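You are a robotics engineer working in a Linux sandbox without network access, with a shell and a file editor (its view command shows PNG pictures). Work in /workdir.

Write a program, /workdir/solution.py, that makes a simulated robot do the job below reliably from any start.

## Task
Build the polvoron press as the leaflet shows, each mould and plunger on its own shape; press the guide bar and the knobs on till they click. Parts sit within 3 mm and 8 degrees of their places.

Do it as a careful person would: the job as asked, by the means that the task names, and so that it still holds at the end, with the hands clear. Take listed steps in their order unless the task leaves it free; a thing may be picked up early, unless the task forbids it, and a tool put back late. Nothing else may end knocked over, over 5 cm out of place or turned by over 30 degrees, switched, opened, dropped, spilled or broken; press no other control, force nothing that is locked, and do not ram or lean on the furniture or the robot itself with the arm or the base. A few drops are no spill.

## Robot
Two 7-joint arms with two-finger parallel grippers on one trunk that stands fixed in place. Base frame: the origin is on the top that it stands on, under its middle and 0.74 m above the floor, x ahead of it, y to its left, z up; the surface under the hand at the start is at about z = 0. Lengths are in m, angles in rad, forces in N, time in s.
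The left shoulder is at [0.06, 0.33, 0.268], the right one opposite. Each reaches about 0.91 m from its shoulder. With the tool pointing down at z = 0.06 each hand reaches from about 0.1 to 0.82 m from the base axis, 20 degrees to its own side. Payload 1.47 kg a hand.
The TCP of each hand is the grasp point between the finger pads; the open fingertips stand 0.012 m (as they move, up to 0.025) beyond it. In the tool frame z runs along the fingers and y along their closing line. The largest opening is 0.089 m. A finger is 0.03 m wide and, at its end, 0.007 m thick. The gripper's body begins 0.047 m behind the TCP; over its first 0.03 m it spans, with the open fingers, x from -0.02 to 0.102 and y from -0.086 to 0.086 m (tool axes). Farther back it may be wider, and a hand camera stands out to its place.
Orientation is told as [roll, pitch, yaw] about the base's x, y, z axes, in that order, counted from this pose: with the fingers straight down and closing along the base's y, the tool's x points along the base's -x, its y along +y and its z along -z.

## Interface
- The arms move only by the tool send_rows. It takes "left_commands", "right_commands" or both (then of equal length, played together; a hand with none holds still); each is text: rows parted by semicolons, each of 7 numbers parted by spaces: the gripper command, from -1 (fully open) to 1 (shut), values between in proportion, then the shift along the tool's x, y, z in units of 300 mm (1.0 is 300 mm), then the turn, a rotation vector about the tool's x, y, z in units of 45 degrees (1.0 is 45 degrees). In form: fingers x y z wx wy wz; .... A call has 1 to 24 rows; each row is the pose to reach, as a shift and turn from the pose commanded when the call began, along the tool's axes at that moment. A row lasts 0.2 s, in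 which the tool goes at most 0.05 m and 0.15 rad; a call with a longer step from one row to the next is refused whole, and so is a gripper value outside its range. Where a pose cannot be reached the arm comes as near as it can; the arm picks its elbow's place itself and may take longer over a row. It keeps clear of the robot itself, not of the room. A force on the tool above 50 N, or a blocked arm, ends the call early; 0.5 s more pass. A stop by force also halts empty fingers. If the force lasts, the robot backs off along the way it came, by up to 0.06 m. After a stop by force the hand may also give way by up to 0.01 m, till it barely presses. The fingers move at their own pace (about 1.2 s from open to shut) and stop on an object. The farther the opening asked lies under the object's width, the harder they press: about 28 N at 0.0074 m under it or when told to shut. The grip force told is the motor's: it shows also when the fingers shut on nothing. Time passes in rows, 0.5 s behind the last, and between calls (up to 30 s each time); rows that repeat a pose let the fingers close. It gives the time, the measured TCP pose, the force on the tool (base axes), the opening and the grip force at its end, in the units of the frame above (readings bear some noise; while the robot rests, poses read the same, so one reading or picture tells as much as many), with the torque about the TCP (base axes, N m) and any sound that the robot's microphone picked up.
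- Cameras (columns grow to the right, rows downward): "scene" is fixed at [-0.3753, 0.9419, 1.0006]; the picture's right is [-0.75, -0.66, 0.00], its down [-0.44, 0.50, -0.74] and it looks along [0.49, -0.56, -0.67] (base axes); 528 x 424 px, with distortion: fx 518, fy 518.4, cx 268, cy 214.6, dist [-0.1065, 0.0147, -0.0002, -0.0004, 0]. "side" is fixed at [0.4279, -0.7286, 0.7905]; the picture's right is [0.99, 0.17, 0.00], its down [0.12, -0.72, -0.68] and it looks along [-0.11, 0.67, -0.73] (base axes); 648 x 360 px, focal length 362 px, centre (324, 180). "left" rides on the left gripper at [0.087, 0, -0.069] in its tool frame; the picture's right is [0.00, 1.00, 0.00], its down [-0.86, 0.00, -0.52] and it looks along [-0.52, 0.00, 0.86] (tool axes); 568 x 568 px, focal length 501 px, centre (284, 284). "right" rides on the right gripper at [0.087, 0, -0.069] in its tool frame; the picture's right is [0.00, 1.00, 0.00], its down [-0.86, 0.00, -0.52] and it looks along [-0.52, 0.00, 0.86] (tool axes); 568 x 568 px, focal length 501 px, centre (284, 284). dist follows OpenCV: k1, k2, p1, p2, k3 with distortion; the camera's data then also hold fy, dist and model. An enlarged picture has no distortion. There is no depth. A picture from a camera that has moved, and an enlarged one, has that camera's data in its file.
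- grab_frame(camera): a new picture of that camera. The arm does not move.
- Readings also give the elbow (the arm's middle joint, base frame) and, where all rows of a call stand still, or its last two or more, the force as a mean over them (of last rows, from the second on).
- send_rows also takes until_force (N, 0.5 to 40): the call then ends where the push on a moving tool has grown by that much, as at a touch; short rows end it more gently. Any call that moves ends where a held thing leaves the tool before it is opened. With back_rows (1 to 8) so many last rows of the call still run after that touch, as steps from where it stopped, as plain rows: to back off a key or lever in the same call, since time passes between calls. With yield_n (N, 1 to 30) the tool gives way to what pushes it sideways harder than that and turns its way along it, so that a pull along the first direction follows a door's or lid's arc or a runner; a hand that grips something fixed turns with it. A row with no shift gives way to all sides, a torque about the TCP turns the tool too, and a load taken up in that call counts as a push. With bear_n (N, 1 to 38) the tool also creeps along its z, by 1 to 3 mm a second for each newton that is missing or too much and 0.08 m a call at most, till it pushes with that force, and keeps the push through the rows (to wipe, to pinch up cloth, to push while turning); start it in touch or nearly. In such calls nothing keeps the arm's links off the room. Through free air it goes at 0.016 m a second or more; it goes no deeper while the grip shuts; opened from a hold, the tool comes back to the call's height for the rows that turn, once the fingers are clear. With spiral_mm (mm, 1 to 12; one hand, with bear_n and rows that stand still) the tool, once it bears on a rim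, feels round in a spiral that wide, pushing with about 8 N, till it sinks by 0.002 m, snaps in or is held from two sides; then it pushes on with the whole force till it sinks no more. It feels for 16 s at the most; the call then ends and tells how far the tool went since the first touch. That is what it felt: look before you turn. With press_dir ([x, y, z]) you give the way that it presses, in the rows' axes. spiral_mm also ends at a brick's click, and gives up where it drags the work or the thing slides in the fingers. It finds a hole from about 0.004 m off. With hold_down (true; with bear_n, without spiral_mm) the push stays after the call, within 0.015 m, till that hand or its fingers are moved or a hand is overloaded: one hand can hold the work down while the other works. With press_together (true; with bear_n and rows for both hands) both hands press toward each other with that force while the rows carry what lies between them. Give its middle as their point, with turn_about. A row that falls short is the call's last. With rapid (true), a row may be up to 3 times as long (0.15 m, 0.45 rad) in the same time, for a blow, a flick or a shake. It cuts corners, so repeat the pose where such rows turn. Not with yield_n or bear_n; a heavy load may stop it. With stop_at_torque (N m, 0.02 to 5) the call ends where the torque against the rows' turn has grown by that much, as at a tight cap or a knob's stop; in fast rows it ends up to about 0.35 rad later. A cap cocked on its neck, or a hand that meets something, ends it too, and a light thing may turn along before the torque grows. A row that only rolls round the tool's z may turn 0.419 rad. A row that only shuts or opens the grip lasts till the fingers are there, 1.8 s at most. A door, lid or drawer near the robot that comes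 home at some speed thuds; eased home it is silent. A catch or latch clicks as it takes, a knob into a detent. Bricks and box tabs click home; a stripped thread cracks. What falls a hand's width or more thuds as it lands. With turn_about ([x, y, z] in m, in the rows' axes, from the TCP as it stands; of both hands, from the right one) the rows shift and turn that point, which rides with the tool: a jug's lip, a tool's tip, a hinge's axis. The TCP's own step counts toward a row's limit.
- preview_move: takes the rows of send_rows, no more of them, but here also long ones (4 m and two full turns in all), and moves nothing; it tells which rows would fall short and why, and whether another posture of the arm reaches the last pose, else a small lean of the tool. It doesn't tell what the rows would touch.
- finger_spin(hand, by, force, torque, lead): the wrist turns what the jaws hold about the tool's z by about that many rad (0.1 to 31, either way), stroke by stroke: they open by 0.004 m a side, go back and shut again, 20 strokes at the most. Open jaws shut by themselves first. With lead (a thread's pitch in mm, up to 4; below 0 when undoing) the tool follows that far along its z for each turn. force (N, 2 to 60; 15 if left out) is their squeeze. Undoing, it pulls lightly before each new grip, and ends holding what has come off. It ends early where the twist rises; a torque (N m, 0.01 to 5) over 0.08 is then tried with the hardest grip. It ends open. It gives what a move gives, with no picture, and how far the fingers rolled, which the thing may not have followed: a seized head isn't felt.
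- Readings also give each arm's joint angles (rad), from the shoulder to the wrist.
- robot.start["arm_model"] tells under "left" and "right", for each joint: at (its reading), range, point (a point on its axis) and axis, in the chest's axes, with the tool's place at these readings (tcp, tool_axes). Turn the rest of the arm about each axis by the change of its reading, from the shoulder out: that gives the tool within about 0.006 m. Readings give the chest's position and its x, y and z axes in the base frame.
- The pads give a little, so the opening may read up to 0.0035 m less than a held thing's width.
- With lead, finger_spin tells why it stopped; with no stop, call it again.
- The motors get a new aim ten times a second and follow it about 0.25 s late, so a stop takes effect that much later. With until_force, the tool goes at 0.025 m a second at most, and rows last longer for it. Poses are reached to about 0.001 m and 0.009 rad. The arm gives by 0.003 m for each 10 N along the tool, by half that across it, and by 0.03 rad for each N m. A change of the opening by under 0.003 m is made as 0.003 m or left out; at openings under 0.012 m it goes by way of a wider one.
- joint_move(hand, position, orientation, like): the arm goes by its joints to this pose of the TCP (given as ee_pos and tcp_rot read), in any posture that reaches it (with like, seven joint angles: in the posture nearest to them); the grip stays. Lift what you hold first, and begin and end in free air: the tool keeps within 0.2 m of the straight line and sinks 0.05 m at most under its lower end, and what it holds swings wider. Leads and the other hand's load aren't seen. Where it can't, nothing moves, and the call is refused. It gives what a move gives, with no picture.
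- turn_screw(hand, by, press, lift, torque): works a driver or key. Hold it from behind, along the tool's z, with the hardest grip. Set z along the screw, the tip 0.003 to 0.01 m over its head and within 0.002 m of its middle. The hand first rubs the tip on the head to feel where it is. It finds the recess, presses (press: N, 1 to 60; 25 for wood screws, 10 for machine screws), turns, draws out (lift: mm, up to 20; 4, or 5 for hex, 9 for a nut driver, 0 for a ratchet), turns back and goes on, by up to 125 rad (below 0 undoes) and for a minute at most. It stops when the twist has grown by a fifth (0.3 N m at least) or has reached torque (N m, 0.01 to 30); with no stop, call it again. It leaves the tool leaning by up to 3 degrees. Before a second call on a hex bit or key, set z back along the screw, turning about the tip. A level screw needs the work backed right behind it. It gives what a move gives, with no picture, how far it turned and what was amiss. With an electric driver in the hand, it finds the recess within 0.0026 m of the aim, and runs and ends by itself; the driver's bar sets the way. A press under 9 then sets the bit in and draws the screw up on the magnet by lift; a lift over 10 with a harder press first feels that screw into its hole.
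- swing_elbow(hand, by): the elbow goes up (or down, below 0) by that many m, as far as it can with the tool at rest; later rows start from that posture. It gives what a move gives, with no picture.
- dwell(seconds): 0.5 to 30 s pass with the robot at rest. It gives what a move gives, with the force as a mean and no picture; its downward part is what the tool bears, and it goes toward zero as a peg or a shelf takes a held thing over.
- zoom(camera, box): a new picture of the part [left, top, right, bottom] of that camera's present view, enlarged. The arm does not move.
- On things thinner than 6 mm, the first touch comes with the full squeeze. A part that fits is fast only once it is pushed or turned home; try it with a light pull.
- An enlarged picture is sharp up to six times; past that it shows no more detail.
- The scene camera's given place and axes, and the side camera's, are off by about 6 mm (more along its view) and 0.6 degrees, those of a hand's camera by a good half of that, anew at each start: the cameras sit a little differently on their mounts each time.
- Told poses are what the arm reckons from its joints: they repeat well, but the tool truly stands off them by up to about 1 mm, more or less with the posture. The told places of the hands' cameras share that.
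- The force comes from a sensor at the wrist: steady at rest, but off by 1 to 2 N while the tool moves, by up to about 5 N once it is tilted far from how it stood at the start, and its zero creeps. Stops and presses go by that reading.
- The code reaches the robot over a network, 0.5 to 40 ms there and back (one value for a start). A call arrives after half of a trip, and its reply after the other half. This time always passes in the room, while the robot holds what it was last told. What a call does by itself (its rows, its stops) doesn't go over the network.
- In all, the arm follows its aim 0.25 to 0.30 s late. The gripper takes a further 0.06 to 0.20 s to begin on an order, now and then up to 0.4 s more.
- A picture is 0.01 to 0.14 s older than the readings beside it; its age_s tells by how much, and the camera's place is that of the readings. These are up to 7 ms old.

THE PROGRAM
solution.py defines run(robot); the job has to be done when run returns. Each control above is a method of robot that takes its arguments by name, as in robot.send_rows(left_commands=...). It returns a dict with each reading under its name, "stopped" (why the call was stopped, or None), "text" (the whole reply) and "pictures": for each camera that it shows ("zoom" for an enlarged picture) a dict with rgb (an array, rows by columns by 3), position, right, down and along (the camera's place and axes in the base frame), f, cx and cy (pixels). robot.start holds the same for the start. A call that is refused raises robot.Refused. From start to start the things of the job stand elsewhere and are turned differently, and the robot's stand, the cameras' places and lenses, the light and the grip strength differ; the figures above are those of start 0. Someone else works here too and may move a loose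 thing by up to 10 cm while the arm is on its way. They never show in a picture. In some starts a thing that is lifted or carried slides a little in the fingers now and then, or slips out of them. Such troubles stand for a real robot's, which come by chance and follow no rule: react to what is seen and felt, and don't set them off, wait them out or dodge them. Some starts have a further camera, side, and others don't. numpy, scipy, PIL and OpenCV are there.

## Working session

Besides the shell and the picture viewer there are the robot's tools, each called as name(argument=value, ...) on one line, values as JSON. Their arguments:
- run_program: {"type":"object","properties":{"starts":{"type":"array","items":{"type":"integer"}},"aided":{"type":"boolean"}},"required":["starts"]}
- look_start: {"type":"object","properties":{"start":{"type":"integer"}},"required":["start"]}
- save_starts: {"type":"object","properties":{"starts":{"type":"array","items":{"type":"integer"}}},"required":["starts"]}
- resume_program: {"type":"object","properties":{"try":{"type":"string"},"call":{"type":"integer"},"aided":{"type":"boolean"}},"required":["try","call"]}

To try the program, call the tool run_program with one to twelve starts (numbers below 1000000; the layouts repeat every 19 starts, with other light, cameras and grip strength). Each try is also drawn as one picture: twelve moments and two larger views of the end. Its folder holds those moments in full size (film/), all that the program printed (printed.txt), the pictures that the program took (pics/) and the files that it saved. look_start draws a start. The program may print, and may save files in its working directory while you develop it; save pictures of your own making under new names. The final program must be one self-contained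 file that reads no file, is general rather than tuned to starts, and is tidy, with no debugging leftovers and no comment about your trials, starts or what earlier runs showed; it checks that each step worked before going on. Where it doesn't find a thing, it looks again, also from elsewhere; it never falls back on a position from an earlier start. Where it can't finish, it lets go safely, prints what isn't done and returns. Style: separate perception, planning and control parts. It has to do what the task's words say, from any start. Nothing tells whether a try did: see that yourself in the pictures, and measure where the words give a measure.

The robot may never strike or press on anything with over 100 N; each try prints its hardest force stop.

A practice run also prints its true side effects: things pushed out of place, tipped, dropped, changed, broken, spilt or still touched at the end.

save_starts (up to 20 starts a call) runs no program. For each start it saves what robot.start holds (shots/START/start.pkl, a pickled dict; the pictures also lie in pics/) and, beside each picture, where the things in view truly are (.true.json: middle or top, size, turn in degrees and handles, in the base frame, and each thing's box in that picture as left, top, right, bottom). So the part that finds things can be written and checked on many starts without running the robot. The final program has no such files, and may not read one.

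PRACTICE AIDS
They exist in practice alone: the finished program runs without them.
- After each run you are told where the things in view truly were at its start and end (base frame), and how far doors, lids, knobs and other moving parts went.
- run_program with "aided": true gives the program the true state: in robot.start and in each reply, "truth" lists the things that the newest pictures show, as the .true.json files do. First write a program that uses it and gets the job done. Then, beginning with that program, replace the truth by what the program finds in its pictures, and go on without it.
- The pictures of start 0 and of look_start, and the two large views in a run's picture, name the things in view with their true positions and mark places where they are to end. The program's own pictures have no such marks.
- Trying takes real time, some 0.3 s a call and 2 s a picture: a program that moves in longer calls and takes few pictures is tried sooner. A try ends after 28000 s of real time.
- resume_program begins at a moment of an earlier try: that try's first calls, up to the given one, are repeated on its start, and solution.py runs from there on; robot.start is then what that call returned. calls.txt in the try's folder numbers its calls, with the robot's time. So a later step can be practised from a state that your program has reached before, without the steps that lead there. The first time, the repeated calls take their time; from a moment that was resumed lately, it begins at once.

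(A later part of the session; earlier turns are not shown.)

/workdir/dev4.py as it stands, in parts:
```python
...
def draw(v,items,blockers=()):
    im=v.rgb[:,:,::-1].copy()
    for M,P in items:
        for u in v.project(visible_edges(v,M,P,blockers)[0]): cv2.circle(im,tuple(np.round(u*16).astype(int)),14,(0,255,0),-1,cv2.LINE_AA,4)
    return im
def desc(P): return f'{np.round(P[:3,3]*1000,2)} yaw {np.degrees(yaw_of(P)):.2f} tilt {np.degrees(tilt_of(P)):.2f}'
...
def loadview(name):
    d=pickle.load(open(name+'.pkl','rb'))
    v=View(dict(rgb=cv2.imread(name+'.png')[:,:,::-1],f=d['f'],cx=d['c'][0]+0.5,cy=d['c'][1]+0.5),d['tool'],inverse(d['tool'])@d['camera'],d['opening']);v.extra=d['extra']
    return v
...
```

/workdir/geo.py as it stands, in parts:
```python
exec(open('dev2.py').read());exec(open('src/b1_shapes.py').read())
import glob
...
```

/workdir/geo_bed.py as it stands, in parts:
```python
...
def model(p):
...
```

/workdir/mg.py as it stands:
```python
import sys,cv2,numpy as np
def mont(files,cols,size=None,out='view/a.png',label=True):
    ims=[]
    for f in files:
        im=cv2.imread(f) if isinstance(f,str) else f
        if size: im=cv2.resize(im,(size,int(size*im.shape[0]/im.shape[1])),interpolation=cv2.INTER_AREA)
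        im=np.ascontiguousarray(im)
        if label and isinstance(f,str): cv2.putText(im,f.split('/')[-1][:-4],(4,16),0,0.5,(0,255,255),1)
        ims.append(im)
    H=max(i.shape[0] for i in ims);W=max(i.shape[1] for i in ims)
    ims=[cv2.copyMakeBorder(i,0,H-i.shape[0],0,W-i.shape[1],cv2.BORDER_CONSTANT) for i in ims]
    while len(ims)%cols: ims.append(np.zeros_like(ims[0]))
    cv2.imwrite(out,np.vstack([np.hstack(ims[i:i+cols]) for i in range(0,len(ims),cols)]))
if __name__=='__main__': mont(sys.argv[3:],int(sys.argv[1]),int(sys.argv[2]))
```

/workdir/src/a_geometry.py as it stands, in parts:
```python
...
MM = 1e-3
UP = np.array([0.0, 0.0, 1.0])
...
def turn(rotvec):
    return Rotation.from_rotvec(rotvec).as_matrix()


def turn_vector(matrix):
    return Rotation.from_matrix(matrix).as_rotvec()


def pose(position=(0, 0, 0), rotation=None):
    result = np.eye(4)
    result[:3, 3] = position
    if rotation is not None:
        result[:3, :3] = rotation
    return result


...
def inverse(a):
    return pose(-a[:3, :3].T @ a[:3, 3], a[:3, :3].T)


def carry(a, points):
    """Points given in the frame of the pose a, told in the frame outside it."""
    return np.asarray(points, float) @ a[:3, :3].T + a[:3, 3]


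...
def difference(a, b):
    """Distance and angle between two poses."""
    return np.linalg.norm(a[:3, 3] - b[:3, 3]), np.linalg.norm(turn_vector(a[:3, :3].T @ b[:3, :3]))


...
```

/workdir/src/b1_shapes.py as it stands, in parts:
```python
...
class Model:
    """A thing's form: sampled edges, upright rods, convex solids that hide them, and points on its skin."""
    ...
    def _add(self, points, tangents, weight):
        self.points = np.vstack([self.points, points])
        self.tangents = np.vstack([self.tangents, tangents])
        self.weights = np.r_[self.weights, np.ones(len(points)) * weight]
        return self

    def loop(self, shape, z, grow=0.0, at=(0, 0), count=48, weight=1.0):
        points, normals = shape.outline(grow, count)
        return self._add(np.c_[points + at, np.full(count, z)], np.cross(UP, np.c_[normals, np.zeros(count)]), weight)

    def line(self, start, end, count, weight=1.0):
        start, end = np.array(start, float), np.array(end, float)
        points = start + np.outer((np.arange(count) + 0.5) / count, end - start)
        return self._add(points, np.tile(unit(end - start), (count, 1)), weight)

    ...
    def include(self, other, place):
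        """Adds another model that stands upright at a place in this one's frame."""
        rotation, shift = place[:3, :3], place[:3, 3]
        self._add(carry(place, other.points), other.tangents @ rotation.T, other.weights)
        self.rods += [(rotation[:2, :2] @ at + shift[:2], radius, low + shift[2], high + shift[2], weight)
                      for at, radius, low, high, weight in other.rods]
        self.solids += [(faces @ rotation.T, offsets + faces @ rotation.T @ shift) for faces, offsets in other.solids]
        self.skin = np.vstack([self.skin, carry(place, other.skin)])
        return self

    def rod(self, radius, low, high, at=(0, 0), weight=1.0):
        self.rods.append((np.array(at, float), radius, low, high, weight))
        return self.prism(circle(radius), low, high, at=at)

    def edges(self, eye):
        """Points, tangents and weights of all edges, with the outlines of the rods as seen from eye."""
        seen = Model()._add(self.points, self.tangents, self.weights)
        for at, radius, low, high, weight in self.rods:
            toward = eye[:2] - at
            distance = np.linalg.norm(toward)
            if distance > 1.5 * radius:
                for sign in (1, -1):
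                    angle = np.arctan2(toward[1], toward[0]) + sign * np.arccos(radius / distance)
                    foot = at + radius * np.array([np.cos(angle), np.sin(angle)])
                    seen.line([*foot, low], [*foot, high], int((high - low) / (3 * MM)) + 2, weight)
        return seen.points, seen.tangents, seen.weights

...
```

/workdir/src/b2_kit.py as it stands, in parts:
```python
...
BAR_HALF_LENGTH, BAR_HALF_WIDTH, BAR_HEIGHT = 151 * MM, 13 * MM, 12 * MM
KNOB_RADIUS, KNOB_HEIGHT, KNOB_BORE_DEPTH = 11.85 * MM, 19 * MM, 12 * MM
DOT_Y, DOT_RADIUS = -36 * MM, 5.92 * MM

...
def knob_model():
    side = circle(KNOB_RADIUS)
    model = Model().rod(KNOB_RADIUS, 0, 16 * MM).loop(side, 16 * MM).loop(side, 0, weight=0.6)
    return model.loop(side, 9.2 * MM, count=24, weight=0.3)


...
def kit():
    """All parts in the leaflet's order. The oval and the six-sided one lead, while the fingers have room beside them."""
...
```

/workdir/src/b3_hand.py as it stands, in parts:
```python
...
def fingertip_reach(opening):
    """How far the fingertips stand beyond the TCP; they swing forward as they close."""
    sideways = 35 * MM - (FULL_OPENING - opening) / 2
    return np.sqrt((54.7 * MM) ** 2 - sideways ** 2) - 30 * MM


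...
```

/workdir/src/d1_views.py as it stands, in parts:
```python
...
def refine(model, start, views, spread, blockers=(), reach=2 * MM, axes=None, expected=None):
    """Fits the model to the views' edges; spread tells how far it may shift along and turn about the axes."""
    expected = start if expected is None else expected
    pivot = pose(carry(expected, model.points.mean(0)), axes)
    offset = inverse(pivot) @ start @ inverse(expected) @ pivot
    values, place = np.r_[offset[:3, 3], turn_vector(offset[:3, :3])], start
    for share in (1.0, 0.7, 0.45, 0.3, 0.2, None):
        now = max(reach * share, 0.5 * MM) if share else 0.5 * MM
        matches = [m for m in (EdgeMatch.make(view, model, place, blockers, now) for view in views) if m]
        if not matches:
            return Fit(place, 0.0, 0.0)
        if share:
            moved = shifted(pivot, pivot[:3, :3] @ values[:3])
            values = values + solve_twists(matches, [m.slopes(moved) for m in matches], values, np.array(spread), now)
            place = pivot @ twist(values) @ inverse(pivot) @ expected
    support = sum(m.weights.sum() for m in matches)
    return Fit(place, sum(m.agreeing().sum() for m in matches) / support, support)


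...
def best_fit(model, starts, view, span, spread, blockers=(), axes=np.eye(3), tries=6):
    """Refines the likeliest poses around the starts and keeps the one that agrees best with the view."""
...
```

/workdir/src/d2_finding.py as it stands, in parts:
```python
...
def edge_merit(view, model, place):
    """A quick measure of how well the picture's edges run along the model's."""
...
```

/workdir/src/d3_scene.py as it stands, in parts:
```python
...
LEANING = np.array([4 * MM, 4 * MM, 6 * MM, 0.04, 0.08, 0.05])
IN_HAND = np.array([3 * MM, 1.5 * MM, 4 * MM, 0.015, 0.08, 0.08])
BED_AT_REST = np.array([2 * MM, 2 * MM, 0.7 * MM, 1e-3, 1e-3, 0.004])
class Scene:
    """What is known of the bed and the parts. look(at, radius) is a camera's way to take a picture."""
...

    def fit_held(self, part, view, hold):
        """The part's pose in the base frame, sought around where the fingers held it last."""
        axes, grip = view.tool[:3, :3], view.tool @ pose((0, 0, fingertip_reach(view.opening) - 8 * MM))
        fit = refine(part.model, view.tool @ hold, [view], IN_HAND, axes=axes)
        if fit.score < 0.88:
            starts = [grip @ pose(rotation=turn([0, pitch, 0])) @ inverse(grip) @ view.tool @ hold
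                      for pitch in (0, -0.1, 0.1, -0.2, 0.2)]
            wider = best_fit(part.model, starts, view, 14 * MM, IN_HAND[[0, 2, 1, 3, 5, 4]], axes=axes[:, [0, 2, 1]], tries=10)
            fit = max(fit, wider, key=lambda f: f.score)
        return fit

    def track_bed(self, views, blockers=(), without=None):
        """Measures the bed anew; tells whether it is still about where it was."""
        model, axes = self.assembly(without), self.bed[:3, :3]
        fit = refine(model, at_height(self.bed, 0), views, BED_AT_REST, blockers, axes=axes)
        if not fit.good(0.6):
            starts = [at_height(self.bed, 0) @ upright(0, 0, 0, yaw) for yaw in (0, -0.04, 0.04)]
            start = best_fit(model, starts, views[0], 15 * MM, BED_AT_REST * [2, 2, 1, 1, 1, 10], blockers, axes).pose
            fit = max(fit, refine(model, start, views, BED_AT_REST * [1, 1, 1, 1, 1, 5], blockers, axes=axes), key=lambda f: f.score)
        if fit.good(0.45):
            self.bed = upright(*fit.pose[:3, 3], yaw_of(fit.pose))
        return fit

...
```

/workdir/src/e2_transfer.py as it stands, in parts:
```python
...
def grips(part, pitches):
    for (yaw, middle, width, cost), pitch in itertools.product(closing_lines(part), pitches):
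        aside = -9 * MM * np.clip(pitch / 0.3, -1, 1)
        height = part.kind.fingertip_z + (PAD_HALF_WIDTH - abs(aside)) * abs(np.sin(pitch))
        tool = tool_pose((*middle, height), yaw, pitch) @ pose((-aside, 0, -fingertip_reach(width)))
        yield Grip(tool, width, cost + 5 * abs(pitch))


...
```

View /workdir/view/a.png

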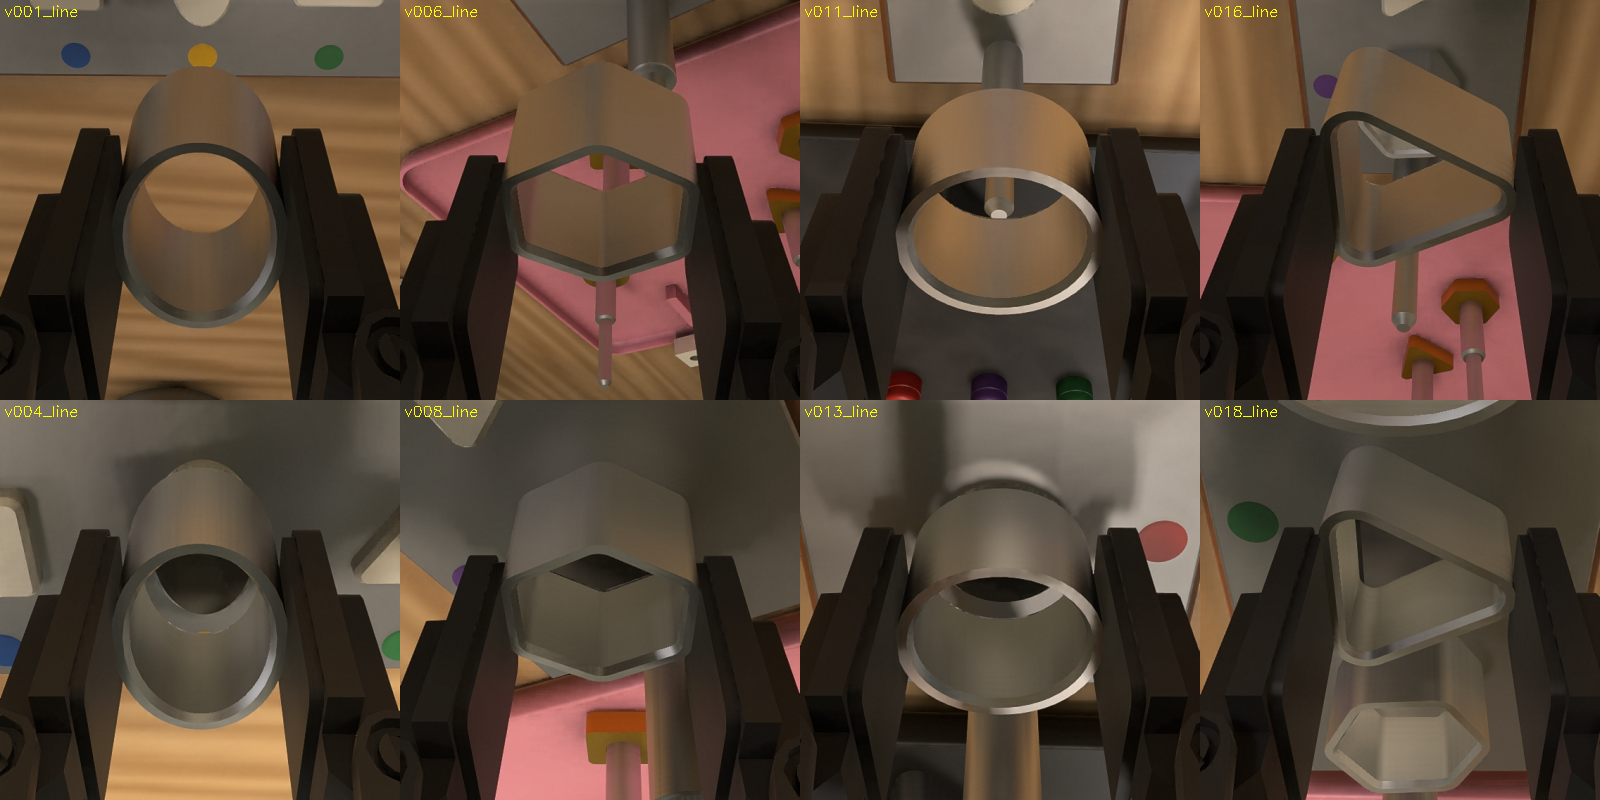

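```bash
cd /workdir && grep -n -A12 "plan six-sided mould\|plan triangular mould" runs/009_start25/log.txt | cut -c1-220; cat > t11.py <<'E'
from dev4 import *
import mg
parts={p.name:p for p in kit()}
ims=[]
for f,name in (('v006_line','six-sided mould'),('v008_line','six-sided mould'),('v016_line','triangular mould'),('v018_line','triangular mould')):
    v=loadview('runs/009_start25/'+f); p=parts[name]
    P=v.extra[0]
    axes=v.tool[:3,:3]
    best=None
    # nominal hold
    g=[g for g in grips(p,(0,))]
    g=min(g,key=lambda g:difference(v.tool@inverse(g.tool),P)[1])
    N=v.tool@inverse(g.tool)
    res=[]
    for dz in np.arange(0,20,2.)*MM:
      for pitch in (-0.3,-0.2,-0.1,0,0.1,0.2,0.3):
        for dx in (-6*MM,-3*MM,0,3*MM,6*MM):
            S=v.tool@pose((dx,0,dz))@pose((0,0,0.015))@pose(rotation=turn([0,pitch,0]))@pose((0,0,-0.015))@inverse(g.tool)
            res.append((edge_merit(v,p.model,S),dz,pitch,dx,S))
    res.sort(key=lambda r:-r[0])
    fits=[refine(p.model,r[4],[v],IN_HAND,axes=axes) for r in res[:12]]
    fit=max(fits,key=lambda f:f.score)
    d=inverse(v.tool)@fit.pose@inverse(N)@v.tool
    print(f,[round(x.score,2) for x in fits],'rel',desc(inverse(N)@fit.pose),'rotvec tool',turn_vector(d[:3,:3]), 'shift tool',(inverse(v.tool)@fit.pose)[:3,3]*1000-(inverse(v.tool)@N)[:3,3]*1000)
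    ims.append(draw(v,[(p.model,fit.pose)]))
mg.mont(ims,4,400)
E
python3 t11.py
```

```text
16:[93s c101] plan six-sided mould left 2.61 (301.6 311.9 9.3 y44.9 t0.0) -165.0 -117.0
17-[98s c106]   confirm (303.9 310.7 3.6 y45.5 t0.0)
18-[100s c109]   confirm (304.0 310.0 3.6 y45.6 t0.0)
19-[103s c111]   down [0. 0. 0.] None
20-[105s c112]   grip 0.0367 0.037139976404206826 26.9
21-[108s c114]   carried True [0.48 0.27 0.45 1.96 0.09 0.86 1.95] [0.71 0.24 0.21 1.97 0.17 0.86 1.9 ]
22-[110s c117]   line None held 0.44 (10.9 -7.6 0.1 y-8.1 t7.8) | bed 0.82 (358.6 -9.6 -0.3 y-87.4 t0.0) | err (-0.5 -2.7 108.4 y-0.0 t0.3)
23-[112s c121]   line 0.015 held 0.5 (2.9 -0.9 -4.6 y-2.4 t3.0) | bed 0.87 (358.9 -9.9 0.1 y-87.4 t0.0) | err (0.5 0.2 19.5 y-0.0 t0.2)
24-[114s c125]   line 0.003 held 0.49 (0.3 -0.4 -5.5 y-5.6 t1.0) | bed 0.85 (359.2 -9.9 0.2 y-87.5 t0.0) | err (0.4 0.3 7.5 y0.1 t0.2)
25-[116s c129]   line 0.003 held 0.53 (1.0 -0.1 -5.2 y-3.9 t1.7) | bed 0.88 (359.4 -9.7 0.3 y-87.5 t0.0) | err (1.4 0.2 2.4 y-3.8 t1.8)
26-[119s c132]   insert 2.1 [-1.83  5.44  2.21]
27-[122s c135]   insert 2.1 [-0.26  2.92  1.01]
28-[125s c138]   insert 2.0 [-0.23  1.85  0.93]
--
43:[163s c181] plan triangular mould left 0.31 (376.5 233.8 8.8 y73.4 t0.0) -47.0 -87.0
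44-[171s c186]   confirm (379.6 231.6 3.9 y74.0 t0.0)
45-[173s c189]   confirm (379.4 231.9 3.5 y74.0 t0.0)
46-[176s c191]   down [0. 0. 0.] None
47-[178s c192]   grip 0.0381 0.03815841763172205 26.6
48-[182s c194]   carried True [ 0.66  0.17  0.25  2.04 -0.05  0.94  2.55] [ 1.04  0.17 -0.14  2.04  0.03  0.94  2.5 ]
49-[182s c197]   line None held 0.46 (1.9 3.3 -12.2 y2.1 t8.5) | bed 0.75 (359.5 -10.1 -0.4 y-87.5 t0.0) | err (2.4 -0.6 110.1 y0.2 t0.2)
50-[186s c201]   line 0.015 held 0.33 (0.4 1.0 -13.1 y5.7 t1.0) | bed 0.77 (359.8 -10.1 -0.0 y-87.5 t0.0) | err (-0.5 -0.6 19.4 y0.1 t0.2)
51-[188s c205]   line 0.003 held 0.36 (-1.6 -2.2 -12.2 y-4.5 t12.6) | bed 0.83 (359.4 -10.1 -0.3 y-87.5 t0.0) | err (-0.5 -0.2 12.9 y-0.4 t0.3)
52-[190s c209]   line 0.003 held 0.35 (-0.0 0.7 -13.4 y2.2 t1.5) | bed 0.81 (359.6 -10.1 -0.2 y-87.4 t0.0) | err (-0.7 -0.3 12.9 y0.1 t0.2)
53-[194s c212]   insert 12.5 [-0.76 -0.25  0.87]
54-[196s c216]   seated 0.85 100 (-0.1 -0.2 -0.3 y0.5 t0.2)
55-[196s c216] plan square mould left 2.88 (213.6 274.0 8.9 y85.3 t0.0) 175.0 93.0
v006_line [np.float64(0.77), np.float64(0.84), np.float64(0.82), np.float64(0.77), np.float64(0.81), np.float64(0.79), np.float64(0.73), np.float64(0.85), np.float64(0.98), np.float64(0.55), np.float64(0.58), np.float64(0.57)] rel [ 7.3  -4.62 -8.06] yaw 0.41 tilt 8.55 rotvec tool [-0.014  0.149 -0.007] shift tool [8.634 0.347 8.065]
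v008_line [np.float64(0.94), np.float64(0.94), np.float64(0.94), np.float64(0.76), np.float64(0.75), np.float64(0.67), np.float64(0.67), np.float64(0.68), np.float64(0.73), np.float64(0.6), np.float64(0.62), np.float64(0.57)] rel [ 7.31 -4.63 -8.05] yaw 0.40 tilt 8.58 rotvec tool [-0.014  0.149 -0.007] shift tool [8.644 0.359 8.051]
v016_line [np.float64(0.97), np.float64(0.6), np.float64(0.97), np.float64(0.8), np.float64(0.97), np.float64(0.97), np.float64(0.97), np.float64(0.97), np.float64(0.88), np.float64(0.68), np.float64(0.69), np.float64(0.87)] rel [  1.04   0.28 -12.21] yaw 0.22 tilt 1.87 rotvec tool [-0.032  0.005 -0.004] shift tool [ 0.76   0.759 12.209]
v018_line [np.float64(0.78), np.float64(0.6), np.float64(0.95), np.float64(0.95), np.float64(0.95), np.float64(0.79), np.float64(0.95), np.float64(0.92), np.float64(0.63), np.float64(0.69), np.float64(0.57), np.float64(0.91)] rel [  1.08   0.46 -12.02] yaw 0.20 tilt 1.70 rotvec tool [-0.029  0.007 -0.003] shift tool [ 0.94   0.706 12.018]
```

View /workdir/view/a.png

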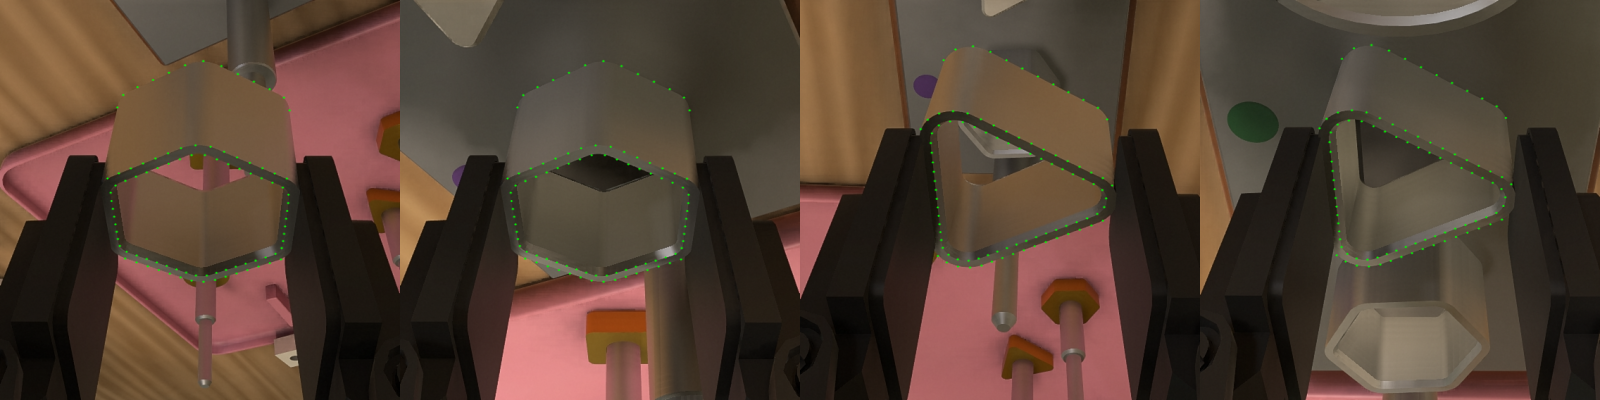

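```bash
cd /workdir && sed -n '452,460p' runs/009_start25/calls.txt | cut -c1-200; cat > solution.py <<'E'
import numpy as np
def run(robot):
    def show(n,r):
        print(n, np.round(r['right_ee_pos'],4), r['right_force'], r.get('right_mean force'), r['right_width'], r.get('stopped'), r.get('heard'), r['time_s'])
    show('start',robot.start)
    for n in (10,15,20,25,30,38):
        r=robot.send_rows(right_commands=';'.join(['1 0 0 0 0 0 0']*8),bear_n=n)
        show(n,r)
        if n==10: print(r['text'][:900])
        if r.get('heard'): break
    r=robot.dwell(seconds=0.5); show('dwell',r)
    r=robot.send_rows(right_commands='1 0 0 -0.01 0 0 0;1 0 0 -0.02 0 0 0;1 0 0 -0.03 0 0 0',until_force=5); show('pull',r)
    r=robot.dwell(seconds=0.5); show('dwell',r)
E
```

```text
452 428.2 s send_rows
453 431.5 s send_rows
454 432.5 s dwell
455 434.1 s send_rows
456 435.1 s dwell
457 435.1 s zoom
458 436.6 s send_rows
459 437.6 s dwell
460 437.6 s zoom
```

resume_program(try="009_start25", call=454, aided=true)

```text
start 25: the program ran to its end; ended at 444 s after 7 calls; force stops 0; side effects: polvoron bar is still touched; picture: runs/010_start25/film.png
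truly, at the start (base frame, m): press bed middle [0.361, -0.009, 0.055], turned -88.0 degrees; round mould middle [0.254, 0.207, 0.016], turned 158.0 degrees; round plunger middle [0.249, -0.337, 0.043], turned 162.0 degrees; square mould middle [0.217, 0.272, 0.016], turned 175.0 degrees; square plunger middle [0.311, -0.23, 0.043], turned -116.0 degrees; oval mould middle [0.453, 0.229, 0.016], turned -67.0 degrees; oval plunger middle [0.142, -0.229, 0.039], turned -38.0 degrees; triangular mould middle [0.383, 0.235, 0.016], turned -46.0 degrees; triangular plunger middle [0.375, -0.327, 0.043], turned 143.0 degrees; six-sided mould middle [0.305, 0.31, 0.016], turned -75.0 degrees; six-sided plunger middle [0.402, -0.267, 0.043], turned -85.0 degrees; red knob middle [0.411, 0.388, 0.014], turned -90.0 degrees; blue knob middle [0.22, 0.353, 0.014], turned -32.0 degrees; yellow knob middle [0.467, 0.388, 0.014], turned -90.0 degrees; green knob middle [0.299, 0.388, 0.014], turned -90.0 degrees; purple knob middle [0.355, 0.388, 0.014], turned -90.0 degrees
truly, at the end (base frame, m): press bed middle [0.361, -0.009, 0.055], turned -88.0 degrees; round mould middle [0.357, 0.094, 0.032], turned 160.0 degrees; round plunger middle [0.358, 0.095, 0.064], turned -135.0 degrees; square mould middle [0.359, 0.042, 0.032], turned 92.0 degrees; square plunger middle [0.359, 0.043, 0.064], turned -88.0 degrees; oval mould middle [0.36, -0.01, 0.032], turned -88.0 degrees; oval plunger middle [0.361, -0.009, 0.064], turned -88.0 degrees; triangular mould middle [0.366, -0.061, 0.032], turned -88.0 degrees; triangular plunger middle [0.36, -0.064, 0.064], turned 152.0 degrees; six-sided mould middle [0.364, -0.114, 0.032], turned -27.0 degrees; six-sided plunger middle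 [0.364, -0.113, 0.064], turned -28.0 degrees; red knob middle [0.411, 0.388, 0.014], turned -90.0 degrees; blue knob middle [0.22, 0.353, 0.014], turned -32.0 degrees; yellow knob middle [0.467, 0.388, 0.014], turned -90.0 degrees; green knob middle [0.299, 0.388, 0.014], turned -90.0 degrees; purple knob middle [0.355, 0.388, 0.014], turned -90.0 degrees
start [ 0.3604 -0.0087  0.0931] [-0.2, 0.1, 0.2] [-0.08, -0.03, 0.42] 0.026 None None 432.5
10 [ 0.3606 -0.0086  0.0929] [-1.0, -3.5, 8.8] [-1.18, -3.26, 8.1] 0.026 None None 434.6
time_s: 434.6
left_ee_pos: [0.2761, 0.4086, 0.3377]
left_tcp_rot: [0.002, 0.0, -3.142]
left_force: [0.2, -0.6, 0.2]
left_mean force: [0.19, -0.56, 0.13]
left_ft_torque: [0.08, 0.02, 0.01]
left_width: 0.0431
left_grasp_force: 0.1
left_joint angles: [-0.255, -0.857, -0.056, 2.405, -0.04, 1.593, -0.293]
left_elbow: [-0.122, 0.2861, 0.4988]
right_ee_pos: [0.3606, -0.0086, 0.0929]
right_tcp_rot: [0.005, 0.002, -1.536]
right_force: [-1.0, -3.5, 8.8]
right_mean force: [-1.18, -3.26, 8.1]
right_ft_torque: [-0.13, 0.17, 0.03]
right_width: 0.026
right_grasp_force: 27.6
right_joint angles: [0.41, 0.12, 0.41, 2.339, -0.08, 0.689, -0.728]
right_elbow: [0.1281, -0.2781, 0.5527]
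right joints allow a turn about the tool's z of: [3.84, -2.967]
chest position: [-0.0, -0.0001, 0.268]
chest axes: [[1.0, 0.0, 0.0001], [0.0, 1.0, 0.0], [-0.0001, 0.0, 1.0]]
15 [ 0.3608 -0.0086  0.0929] [-2.6, -5.3, 13.4] [-2.88, -5.42, 13.27] 0.026 None None 436.8
20 [ 0.3609 -0.0086  0.0928] [-5.6, -8.2, 20.4] [-5.03, -7.6, 18.84] 0.026 None None 439.0
25 [ 0.3604 -0.0093  0.092 ] [-7.5, -10.1, 23.4] [-7.15, -9.89, 23.1] 0.026 None snap 441.2
dwell [ 0.3604 -0.0093  0.092 ] [-7.5, -10.1, 23.4] [-7.43, -10.21, 23.48] 0.026 None None 442.2
pull [ 0.3604 -0.0093  0.092 ] [2.6, -0.6, 2.0] None 0.026 None None 443.4
dwell [ 0.3604 -0.0093  0.092 ] [2.5, -1.0, 2.0] [2.44, -0.74, 2.09] 0.026 None None 444.4
```

```bash
cd /workdir && ls runs/009_start25/*_line.png | tail -22 | xargs -n1 basename | tr '\n' ' '; grep -n "plan .* knob\|line .*held" runs/009_start25/log.txt | tail -24 | cut -c1-100;  ls runs/009_start25/*seated.png | tail -6 | xargs -n1 basename
```

```text
v049_line.png v050_line.png v051_line.png v052_line.png v054_line.png v055_line.png v056_line.png v058_line.png v059_line.png v060_line.png v062_line.png v063_line.png v064_line.png v065_line.png v067_line.png v068_line.png v069_line.png v070_line.png v072_line.png v073_line.png v074_line.png v075_line.png 134:[427s c451]   line 0.003 held 1.0 (-0.0 -0.0 0.0 y0.0 t0.0) | bed 0.95 (359.8 -10.4 0.6 y-87.4 t
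143:[443s c467] plan yellow knob left 1.12 (464.2 390.0 7.2 y0.0 t0.0) -135.0 168.0
149:[461s c484]   line None held 0.81 (0.1 -0.0 0.6 y0.3 t3.1) | bed 0.86 (359.9 -9.4 -0.6 y-87.5 t0
150:[463s c488]   line 0.015 held 0.76 (-1.0 -0.6 -0.6 y-1.8 t5.1) | bed 0.82 (359.9 -9.5 -0.7 y-87.
151:[466s c492]   line 0.003 held 0.76 (0.7 0.5 0.6 y-0.4 t3.8) | bed 0.85 (359.9 -9.5 -0.7 y-87.6 t
161:[482s c508] plan purple knob left 0.59 (351.8 390.2 7.3 y0.0 t0.0) -60.0 -133.0
167:[498s c524]   line None held 0.73 (0.5 -0.6 -0.3 y0.3 t2.6) | bed 0.65 (359.1 -9.6 0.1 y-87.4 t0
168:[501s c528]   line 0.015 held 0.73 (-0.2 0.1 0.1 y-0.8 t1.1) | bed 0.69 (358.2 -9.7 -0.8 y-87.2 
169:[503s c532]   line 0.003 held 0.72 (-0.1 0.2 0.1 y0.1 t0.8) | bed 0.71 (358.5 -9.7 -0.8 y-87.2 t
178:[520s c548] plan red knob left 0.09 (408.2 390.3 6.2 y0.0 t0.0) 165.0 123.0
184:[538s c564]   line None held 0.79 (-1.4 0.3 0.0 y-0.4 t2.3) | bed 0.7 (361.4 -9.3 0.4 y-87.4 t0.
185:[542s c568]   line 0.015 held 0.78 (-0.1 0.1 -0.1 y-0.4 t0.8) | bed 0.67 (361.4 -9.4 0.4 y-87.4 
186:[545s c572]   line 0.003 held 0.79 (-0.0 -0.0 -0.0 y0.3 t0.2) | bed 0.69 (361.0 -9.9 1.0 y-87.8 
187:[547s c576]   line 0.003 held 0.81 (0.1 0.0 0.0 y-0.8 t0.8) | bed 0.67 (361.4 -9.6 0.8 y-87.4 t0
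197:[562s c592] plan green knob left 1.25 (295.6 390.1 7.6 y-0.0 t0.0) 75.0 3.0
203:[579s c608]   line None held 0.76 (-0.1 0.0 0.7 y0.1 t0.7) | bed 0.61 (359.7 -9.9 0.4 y-87.5 t0.
204:[583s c612]   line 0.015 held 0.78 (-0.1 -0.2 0.1 y-0.4 t1.7) | bed 0.61 (359.8 -9.7 0.4 y-87.5 
205:[585s c616]   line 0.003 held 0.78 (-0.1 -0.1 0.1 y-0.1 t0.6) | bed 0.59 (359.7 -9.5 0.6 y-87.5 
206:[589s c620]   line 0.003 held 0.78 (-0.2 -0.1 0.1 y-1.2 t1.4) | bed 0.59 (359.7 -9.6 0.8 y-87.5 
216:[606s c636] plan blue knob left 2.71 (216.5 355.2 7.7 y-0.0 t0.0) -165.0 138.0
222:[625s c652]   line None held 0.81 (-0.0 0.1 0.3 y2.0 t1.0) | bed 0.61 (360.9 -9.8 0.4 y-87.5 t0.
223:[627s c656]   line 0.015 held 0.83 (0.5 0.2 0.3 y1.9 t1.0) | bed 0.6 (360.9 -9.6 0.6 y-87.4 t0.0
224:[632s c660]   line 0.003 held 0.88 (0.1 0.0 0.1 y0.4 t0.3) | bed 0.61 (360.8 -10.0 0.4 y-87.4 t0
225:[634s c664]   line 0.003 held 0.9 (0.3 -0.1 0.1 y-2.3 t1.1) | bed 0.61 (360.8 -9.8 0.3 y-87.4 t0
v053_seated.png
v057_seated.png
v061_seated.png
v066_seated.png
v071_seated.png
v076_seated.png
```

```bash
cd /workdir/runs/009_start25 && cd ../.. && R=runs/009_start25; python3 mg.py 3 520 $R/v054_line.png $R/v064_line_d.jpg $R/v069_line_d.jpg $R/v066_seated.png $R/v071_seated_d.jpg $R/v052_line_d.jpg
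```

```text
(no output)
```

View /workdir/view/a.png

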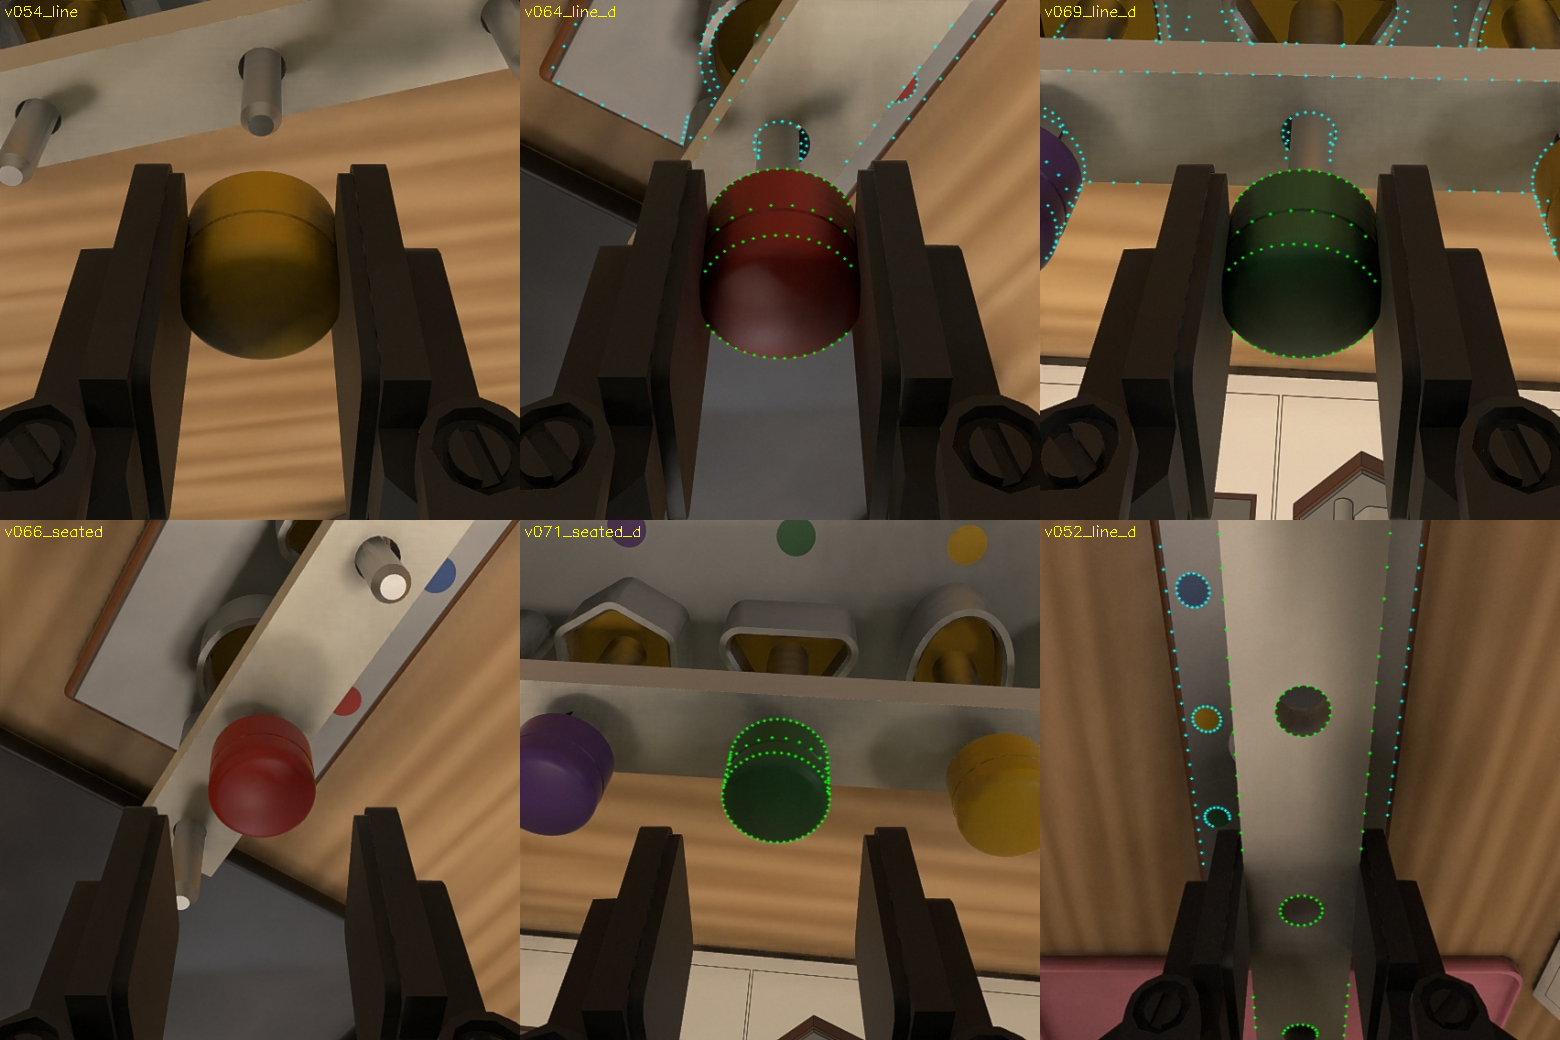

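```bash
cd /workdir && python3 - <<'E'
import re
def sub(f,a,b):
    s=open(f).read(); assert s.count(a)==1,(f,a,s.count(a)); open(f,'w').write(s.replace(a,b))
f='src/b1_shapes.py'
sub(f,'''        self.rods += [(rotation[:2, :2] @ at + shift[:2], radius, low + shift[2], high + shift[2], weight)
                      for at, radius, low, high, weight in other.rods]''','''        self.rods += [(rotation[:2, :2] @ at + shift[:2], radius, low + shift[2], high + shift[2], weight, domed)
                      for at, radius, low, high, weight, domed in other.rods]''')
sub(f,'''    def rod(self, radius, low, high, at=(0, 0), weight=1.0):
        self.rods.append((np.array(at, float), radius, low, high, weight))''','''    def rod(self, radius, low, high, at=(0, 0), weight=1.0, domed=False):
        self.rods.append((np.array(at, float), radius, low, high, weight, domed))''')
sub(f,'''        for at, radius, low, high, weight in self.rods:
            toward = eye[:2] - at
            distance = np.linalg.norm(toward)
            if distance > 1.5 * radius:
                for sign in (1, -1):
                    angle = np.arctan2(toward[1], toward[0]) + sign * np.arccos(radius / distance)
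                    foot = at + radius * np.array([np.cos(angle), np.sin(angle)])
                    seen.line([*foot, low], [*foot, high], int((high - low) / (3 * MM)) + 2, weight)
''','''        for at, radius, low, high, weight, domed in self.rods:
            toward = eye[:2] - at
            distance = np.linalg.norm(toward)
            grazing = np.arccos(radius / max(distance, radius))
            angles = np.arctan2(toward[1], toward[0]) + np.linspace(grazing, 2 * np.pi - grazing, 32)
            spokes = np.c_[np.cos(angles), np.sin(angles), np.zeros(32)]
            far_side = radius * spokes + [*at, high]
            if domed:
                seen._add(far_side, np.cross(UP, spokes), weight)
            if distance > 1.5 * radius:
                for top in far_side[[0, -1]]:
                    seen.line([*top[:2], low], top, int((high - low) / (3 * MM)) + 2, weight)
''')
f='src/b2_kit.py'
sub(f,'''    model = Model().rod(KNOB_RADIUS, 0, 16 * MM).loop(side, 16 * MM).loop(side, 0, weight=0.6)
    return model.loop(side, 9.2 * MM, count=24, weight=0.3)''','''    return Model().rod(KNOB_RADIUS, 0, 16 * MM, domed=True).loop(side, 0).loop(side, 9.0 * MM, count=24, weight=0.3)''')
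sub(f,'19 * MM, 12 * MM\nDOT','19 * MM, 9.5 * MM\nDOT')
f='src/d1_views.py'
sub(f,'pivot = pose(carry(expected, model.points.mean(0)), axes)','pivot = pose(carry(expected, model.skin.mean(0)), axes)')
f='src/d3_scene.py'
s=open(f).read()
a=s.index('    def fit_held'); b=s.index('    def track_bed')
s=s[:a]+'''    def fit_held(self, part, view, hold):
        """The part's pose in the base frame. It may have slid and tipped between the pads since it was held so."""
        axes, spread = np.roll(view.tool[:3, :3], 1, axis=1), IN_HAND * [1, 1, 1, 1 if part.period else 1e-3, 1, 1]
        fit = refine(part.model, view.tool @ hold, [view], spread, axes=axes)
        if fit.score < 0.9:
            pads = view.tool @ pose((0, 0, fingertip_reach(view.opening) - 8 * MM))
            starts = [pads @ pose((0, 0, 5 * MM), turn([0, pitch, 0])) @ inverse(pads) @ view.tool @ hold
                      for pitch in np.linspace(-0.28, 0.28, 9)]
            slid = best_fit(part.model, starts, view, 15 * MM, spread, axes=axes, tries=14)
            slid = refine(part.model, slid.pose, [view], spread, reach=MM, axes=axes)
            if slid.score > fit.score + 0.04:
                return slid
        return fit

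'''+s[b:]
s=s.replace('IN_HAND = np.array([3 * MM, 1.5 * MM, 4 * MM, 0.015, 0.08, 0.08])','IN_HAND = np.array([3 * MM, 3 * MM, 1.5 * MM, 0.05, 0.015, 0.05])')
open(f,'w').write(s)
E
cat > t12.py <<'E'
from dev4 import *
sc=Scene(); parts=sc.parts
files=sorted(glob.glob('runs/009_start25/v*.pkl')); i=0; rng=np.random.default_rng(0); first=True
for f in files:
    if 'seated' in f: i+=1; first=True; continue
    k=int(f.split('/v')[-1][:3])
    if not first and k%2: continue
    first=False
    v=loadview(f[:-4]); p=parts[i]
    g=min(grips(p,(0,-0.2,0.2,-0.35,0.35,-0.5)),key=lambda g:difference(v.tool@inverse(g.tool),v.extra[0])[1])
    t=time.time(); fit=sc.fit_held(p,v,inverse(g.tool)); t=time.time()-t
    N=v.tool@inverse(g.tool); d=inverse(v.tool)@fit.pose@inverse(N)@v.tool
    out=[]
    for _ in range(4):
        pads=pose((0,0,0.015)); D=pads@pose((rng.uniform(-10,10)*MM,0,-rng.uniform(0,14)*MM),turn([0,rng.uniform(-.2,.2),0]))@inverse(pads)
        f2=sc.fit_held(p,v,D@inverse(v.tool)@fit.pose); e=np.linalg.norm(f2.pose[:3,3]-fit.pose[:3,3]),np.arccos(min(1,f2.pose[:3,2]@fit.pose[:3,2]))
        out.append('%.2f/%.1f/%.1f'%(f2.score,e[0]*1000,np.degrees(e[1])))
    print(k,p.name[:14],'%.2f'%fit.score,np.round((inverse(v.tool)@fit.pose-inverse(v.tool)@N)[:3,3]*1000,1),np.round(np.degrees(turn_vector(d[:3,:3])),1),'%.1fs'%t,*out)
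E
python3 t12.py
```

```text
1 oval mould 0.98 [0.4 0.1 0. ] [ 0.3  0.4 -0.6] 0.0s 0.96/0.2/0.4 0.96/0.2/0.4 0.96/0.2/0.4 0.95/0.3/0.4
2 oval mould 0.95 [ 0.5 -0.  -0. ] [ 0.6  0.4 -0.7] 0.0s 0.95/0.1/0.3 0.95/0.1/0.2 0.95/0.1/0.2 0.95/0.1/0.2
4 oval mould 0.96 [ 0.5  0.3 -0. ] [-0.2  0.4 -0.1] 0.0s 0.96/0.0/0.1 0.96/0.0/0.1 0.96/0.0/0.1 0.96/0.0/0.1
6 six-sided moul 0.98 [-3.8  0.4  6.6] [ -0.9 -11.5  -0.3] 0.1s 0.97/0.0/0.0 0.98/0.0/0.0 0.97/0.0/0.0 0.97/0.0/0.0
8 six-sided moul 0.94 [0.7 0.4 6.4] [-0.9 -2.9 -0.3] 0.1s 0.94/0.0/0.0 0.94/0.0/0.0 0.94/0.0/0.0 0.94/0.0/0.0
11 round mould 0.98 [-0.4  0.1  0.2] [ 0.4 -0.3  0. ] 0.0s 0.98/0.0/0.0 0.98/0.0/0.0 0.98/0.0/0.0 0.98/0.0/0.0
12 round mould 0.96 [-0.3  0.1  0.1] [ 0.4 -0.3  0. ] 0.0s 0.96/0.0/0.0 0.96/0.0/0.0 0.96/0.0/0.0 0.96/0.0/0.0
14 round mould 0.97 [-0.4  0.1  0.1] [ 0.4 -0.3  0. ] 0.0s 0.97/0.0/0.0 0.97/0.0/0.0 0.97/0.0/0.0 0.97/0.0/0.0
16 triangular mou 0.97 [-7.3  0.8 10.7] [ -2.1 -11.3  -0.1] 0.1s 0.97/0.0/0.1 0.97/0.0/0.1 0.97/0.0/0.1 0.97/0.0/0.1
18 triangular mou 0.94 [ 8.6  0.8 10.6] [-1.9 11.6 -0.5] 0.1s 0.94/0.0/0.1 0.94/0.0/0.1 0.94/0.0/0.1 0.94/0.0/0.1
21 square mould 0.94 [-0.2  0.   0.2] [ 0.3 -0.1 -0.4] 0.0s 1.00/18.0/16.5 0.87/0.9/1.7 0.94/0.0/0.0 1.00/18.0/16.5
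22 square mould 0.96 [-0.1 -0.   0.1] [ 0.3 -0.  -0.4] 0.0s 0.96/0.0/0.0 0.96/0.0/0.0 0.96/0.0/0.0 0.96/0.0/0.0
24 square mould 0.92 [-0.1 -0.   0.2] [ 0.3 -0.  -0.4] 0.0s 0.84/12.2/2.9 0.92/0.0/0.0 0.87/6.2/1.3 0.92/0.0/0.0
26 oval plunger 0.99 [-0.8 -0.4  0.9] [ 0.  -0.2  0.2] 0.0s 0.99/0.0/0.0 0.99/0.0/0.0 0.99/0.0/0.0 0.99/0.0/0.0
28 oval plunger 0.97 [-0.8 -0.4  0.9] [ 0.  -0.2  0.2] 0.0s 0.97/0.0/0.0 0.97/0.0/0.0 0.97/0.0/0.0 0.97/0.0/0.0
30 six-sided plun 0.99 [-0.1 -0.3  0.3] [-0.2 -0.3  0. ] 0.0s 0.99/0.0/0.0 0.99/0.0/0.0 0.99/0.0/0.0 0.99/0.4/0.1
32 six-sided plun 0.79 [ 0.3 -0.3 -0.3] [-0.2 -0.3  0.2] 0.2s 0.81/0.0/0.0 0.81/0.6/0.2 0.81/0.4/0.1 0.68/2.8/7.2
35 round plunger 1.00 [-0.3 -0.3 -0.2] [ 0.  -0.3  0. ] 0.0s 1.00/0.0/0.0 1.00/0.0/0.0 1.00/0.0/0.0 0.78/6.1/0.6
36 round plunger 0.99 [-0.4 -0.3  0.1] [-0.  -0.1 -0. ] 0.0s 0.77/16.4/5.3 0.99/0.0/0.0 0.99/0.0/0.0 0.99/0.0/0.0
39 triangular plu 0.99 [-0.5 -0.3  0.5] [-0.1 -0.5 -0.5] 0.0s 0.99/0.1/0.1 0.99/0.0/0.0 0.99/0.0/0.0 0.99/0.0/0.0
40 triangular plu 1.00 [-0.5 -0.3  0.5] [-0.1 -0.5 -0.4] 0.0s 1.00/0.0/0.0 1.00/0.0/0.0 0.99/0.0/0.0 0.99/0.2/0.7
42 triangular plu 1.00 [-0.5 -0.3  0.5] [-0.1 -0.4 -0.5] 0.0s 1.00/0.0/0.0 1.00/0.0/0.0 1.00/0.0/0.0 1.00/0.0/0.0
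44 square plunger 0.99 [-0.3 -0.4  0.4] [ 0.1 -0.6  0.4] 0.0s 0.99/0.0/0.0 1.00/0.0/0.0 0.99/0.0/0.0 0.99/0.0/0.0
46 square plunger 1.00 [-0.1 -0.4  0.3] [ 0.1 -0.5  0.4] 0.0s 1.00/0.0/0.0 1.00/0.0/0.0 1.00/0.0/0.0 1.00/0.0/0.0
49 guide bar 1.00 [-0.3 -0.4  0.4] [ 0.3 -0.  -0.6] 0.0s 1.00/0.0/0.1 1.00/0.0/0.2 1.00/0.0/0.2 1.00/0.0/0.2
50 guide bar 1.00 [-0.3 -0.4  0.4] [ 0.4 -0.  -0.6] 0.0s 1.00/0.0/0.2 1.00/0.1/0.3 1.00/0.1/0.3 1.00/0.1/0.3
52 guide bar 1.00 [-0.3 -0.4  0.4] [ 0.4 -0.  -0.6] 0.0s 1.00/0.0/0.2 1.00/0.1/0.3 1.00/0.1/0.2 1.00/0.1/0.2
54 yellow knob 1.00 [-0.5  0.1 -0.3] [-0.   0.1  0. ] 0.0s 1.00/0.0/0.0 1.00/0.0/0.0 1.00/0.0/0.0 1.00/0.0/0.0
56 yellow knob 1.00 [-0.6  0.1 -0.3] [-0.1  0.1 -0. ] 0.0s 1.00/0.0/0.0 1.00/0.1/0.2 1.00/0.2/0.1 1.00/0.1/0.1
58 purple knob 1.00 [ 0.   0.1 -0.3] [ 0.3  0.3 -0. ] 0.0s 0.98/0.1/0.3 1.00/0.0/0.2 0.98/0.1/0.3 0.98/0.1/0.3
60 purple knob 0.99 [-0.1  0.1 -0.2] [ 0.4  0.  -0. ] 0.0s 0.99/0.0/0.2 0.99/0.0/0.3 1.00/0.3/0.6 0.99/0.0/0.3
62 red knob 1.00 [-0.9  0.1 -0.2] [ 0.3  0.3 -0. ] 0.0s 1.00/0.2/0.3 1.00/0.0/0.3 1.00/0.0/0.2 1.00/0.0/0.3
64 red knob 1.00 [-0.8  0.1 -0.4] [ 0.4  0.1 -0. ] 0.0s 1.00/0.0/0.3 1.00/0.0/0.3 1.00/0.1/0.2 1.00/0.0/0.3
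67 green knob 1.00 [ 0.1  0.1 -0.7] [ 0.2 -0.1  0. ] 0.0s 1.00/0.0/0.2 1.00/0.0/0.2 1.00/0.0/0.1 1.00/0.0/0.2
68 green knob 1.00 [-0.   0.1 -0.6] [ 0.3 -0.  -0. ] 0.0s 1.00/0.1/0.2 1.00/0.2/0.3 1.00/0.1/0.2 1.00/0.1/0.2
70 green knob 1.00 [ 0.   0.1 -0.6] [ 0.1  0.1 -0. ] 0.0s 1.00/0.1/0.1 1.00/0.1/0.1 1.00/0.1/0.1 1.00/0.1/0.1
72 blue knob 0.90 [ 0.2  0.  -0.7] [ 0.3  0.2 -0. ] 0.0s 0.95/0.1/0.3 0.98/0.0/0.2 0.98/0.0/0.2 0.98/0.0/0.2
74 blue knob 0.98 [-0.  -0.  -0.5] [ 0.6 -0.2 -0. ] 0.0s 0.98/0.1/0.2 0.98/0.1/0.3 0.98/0.1/0.2 0.98/0.1/0.3
```

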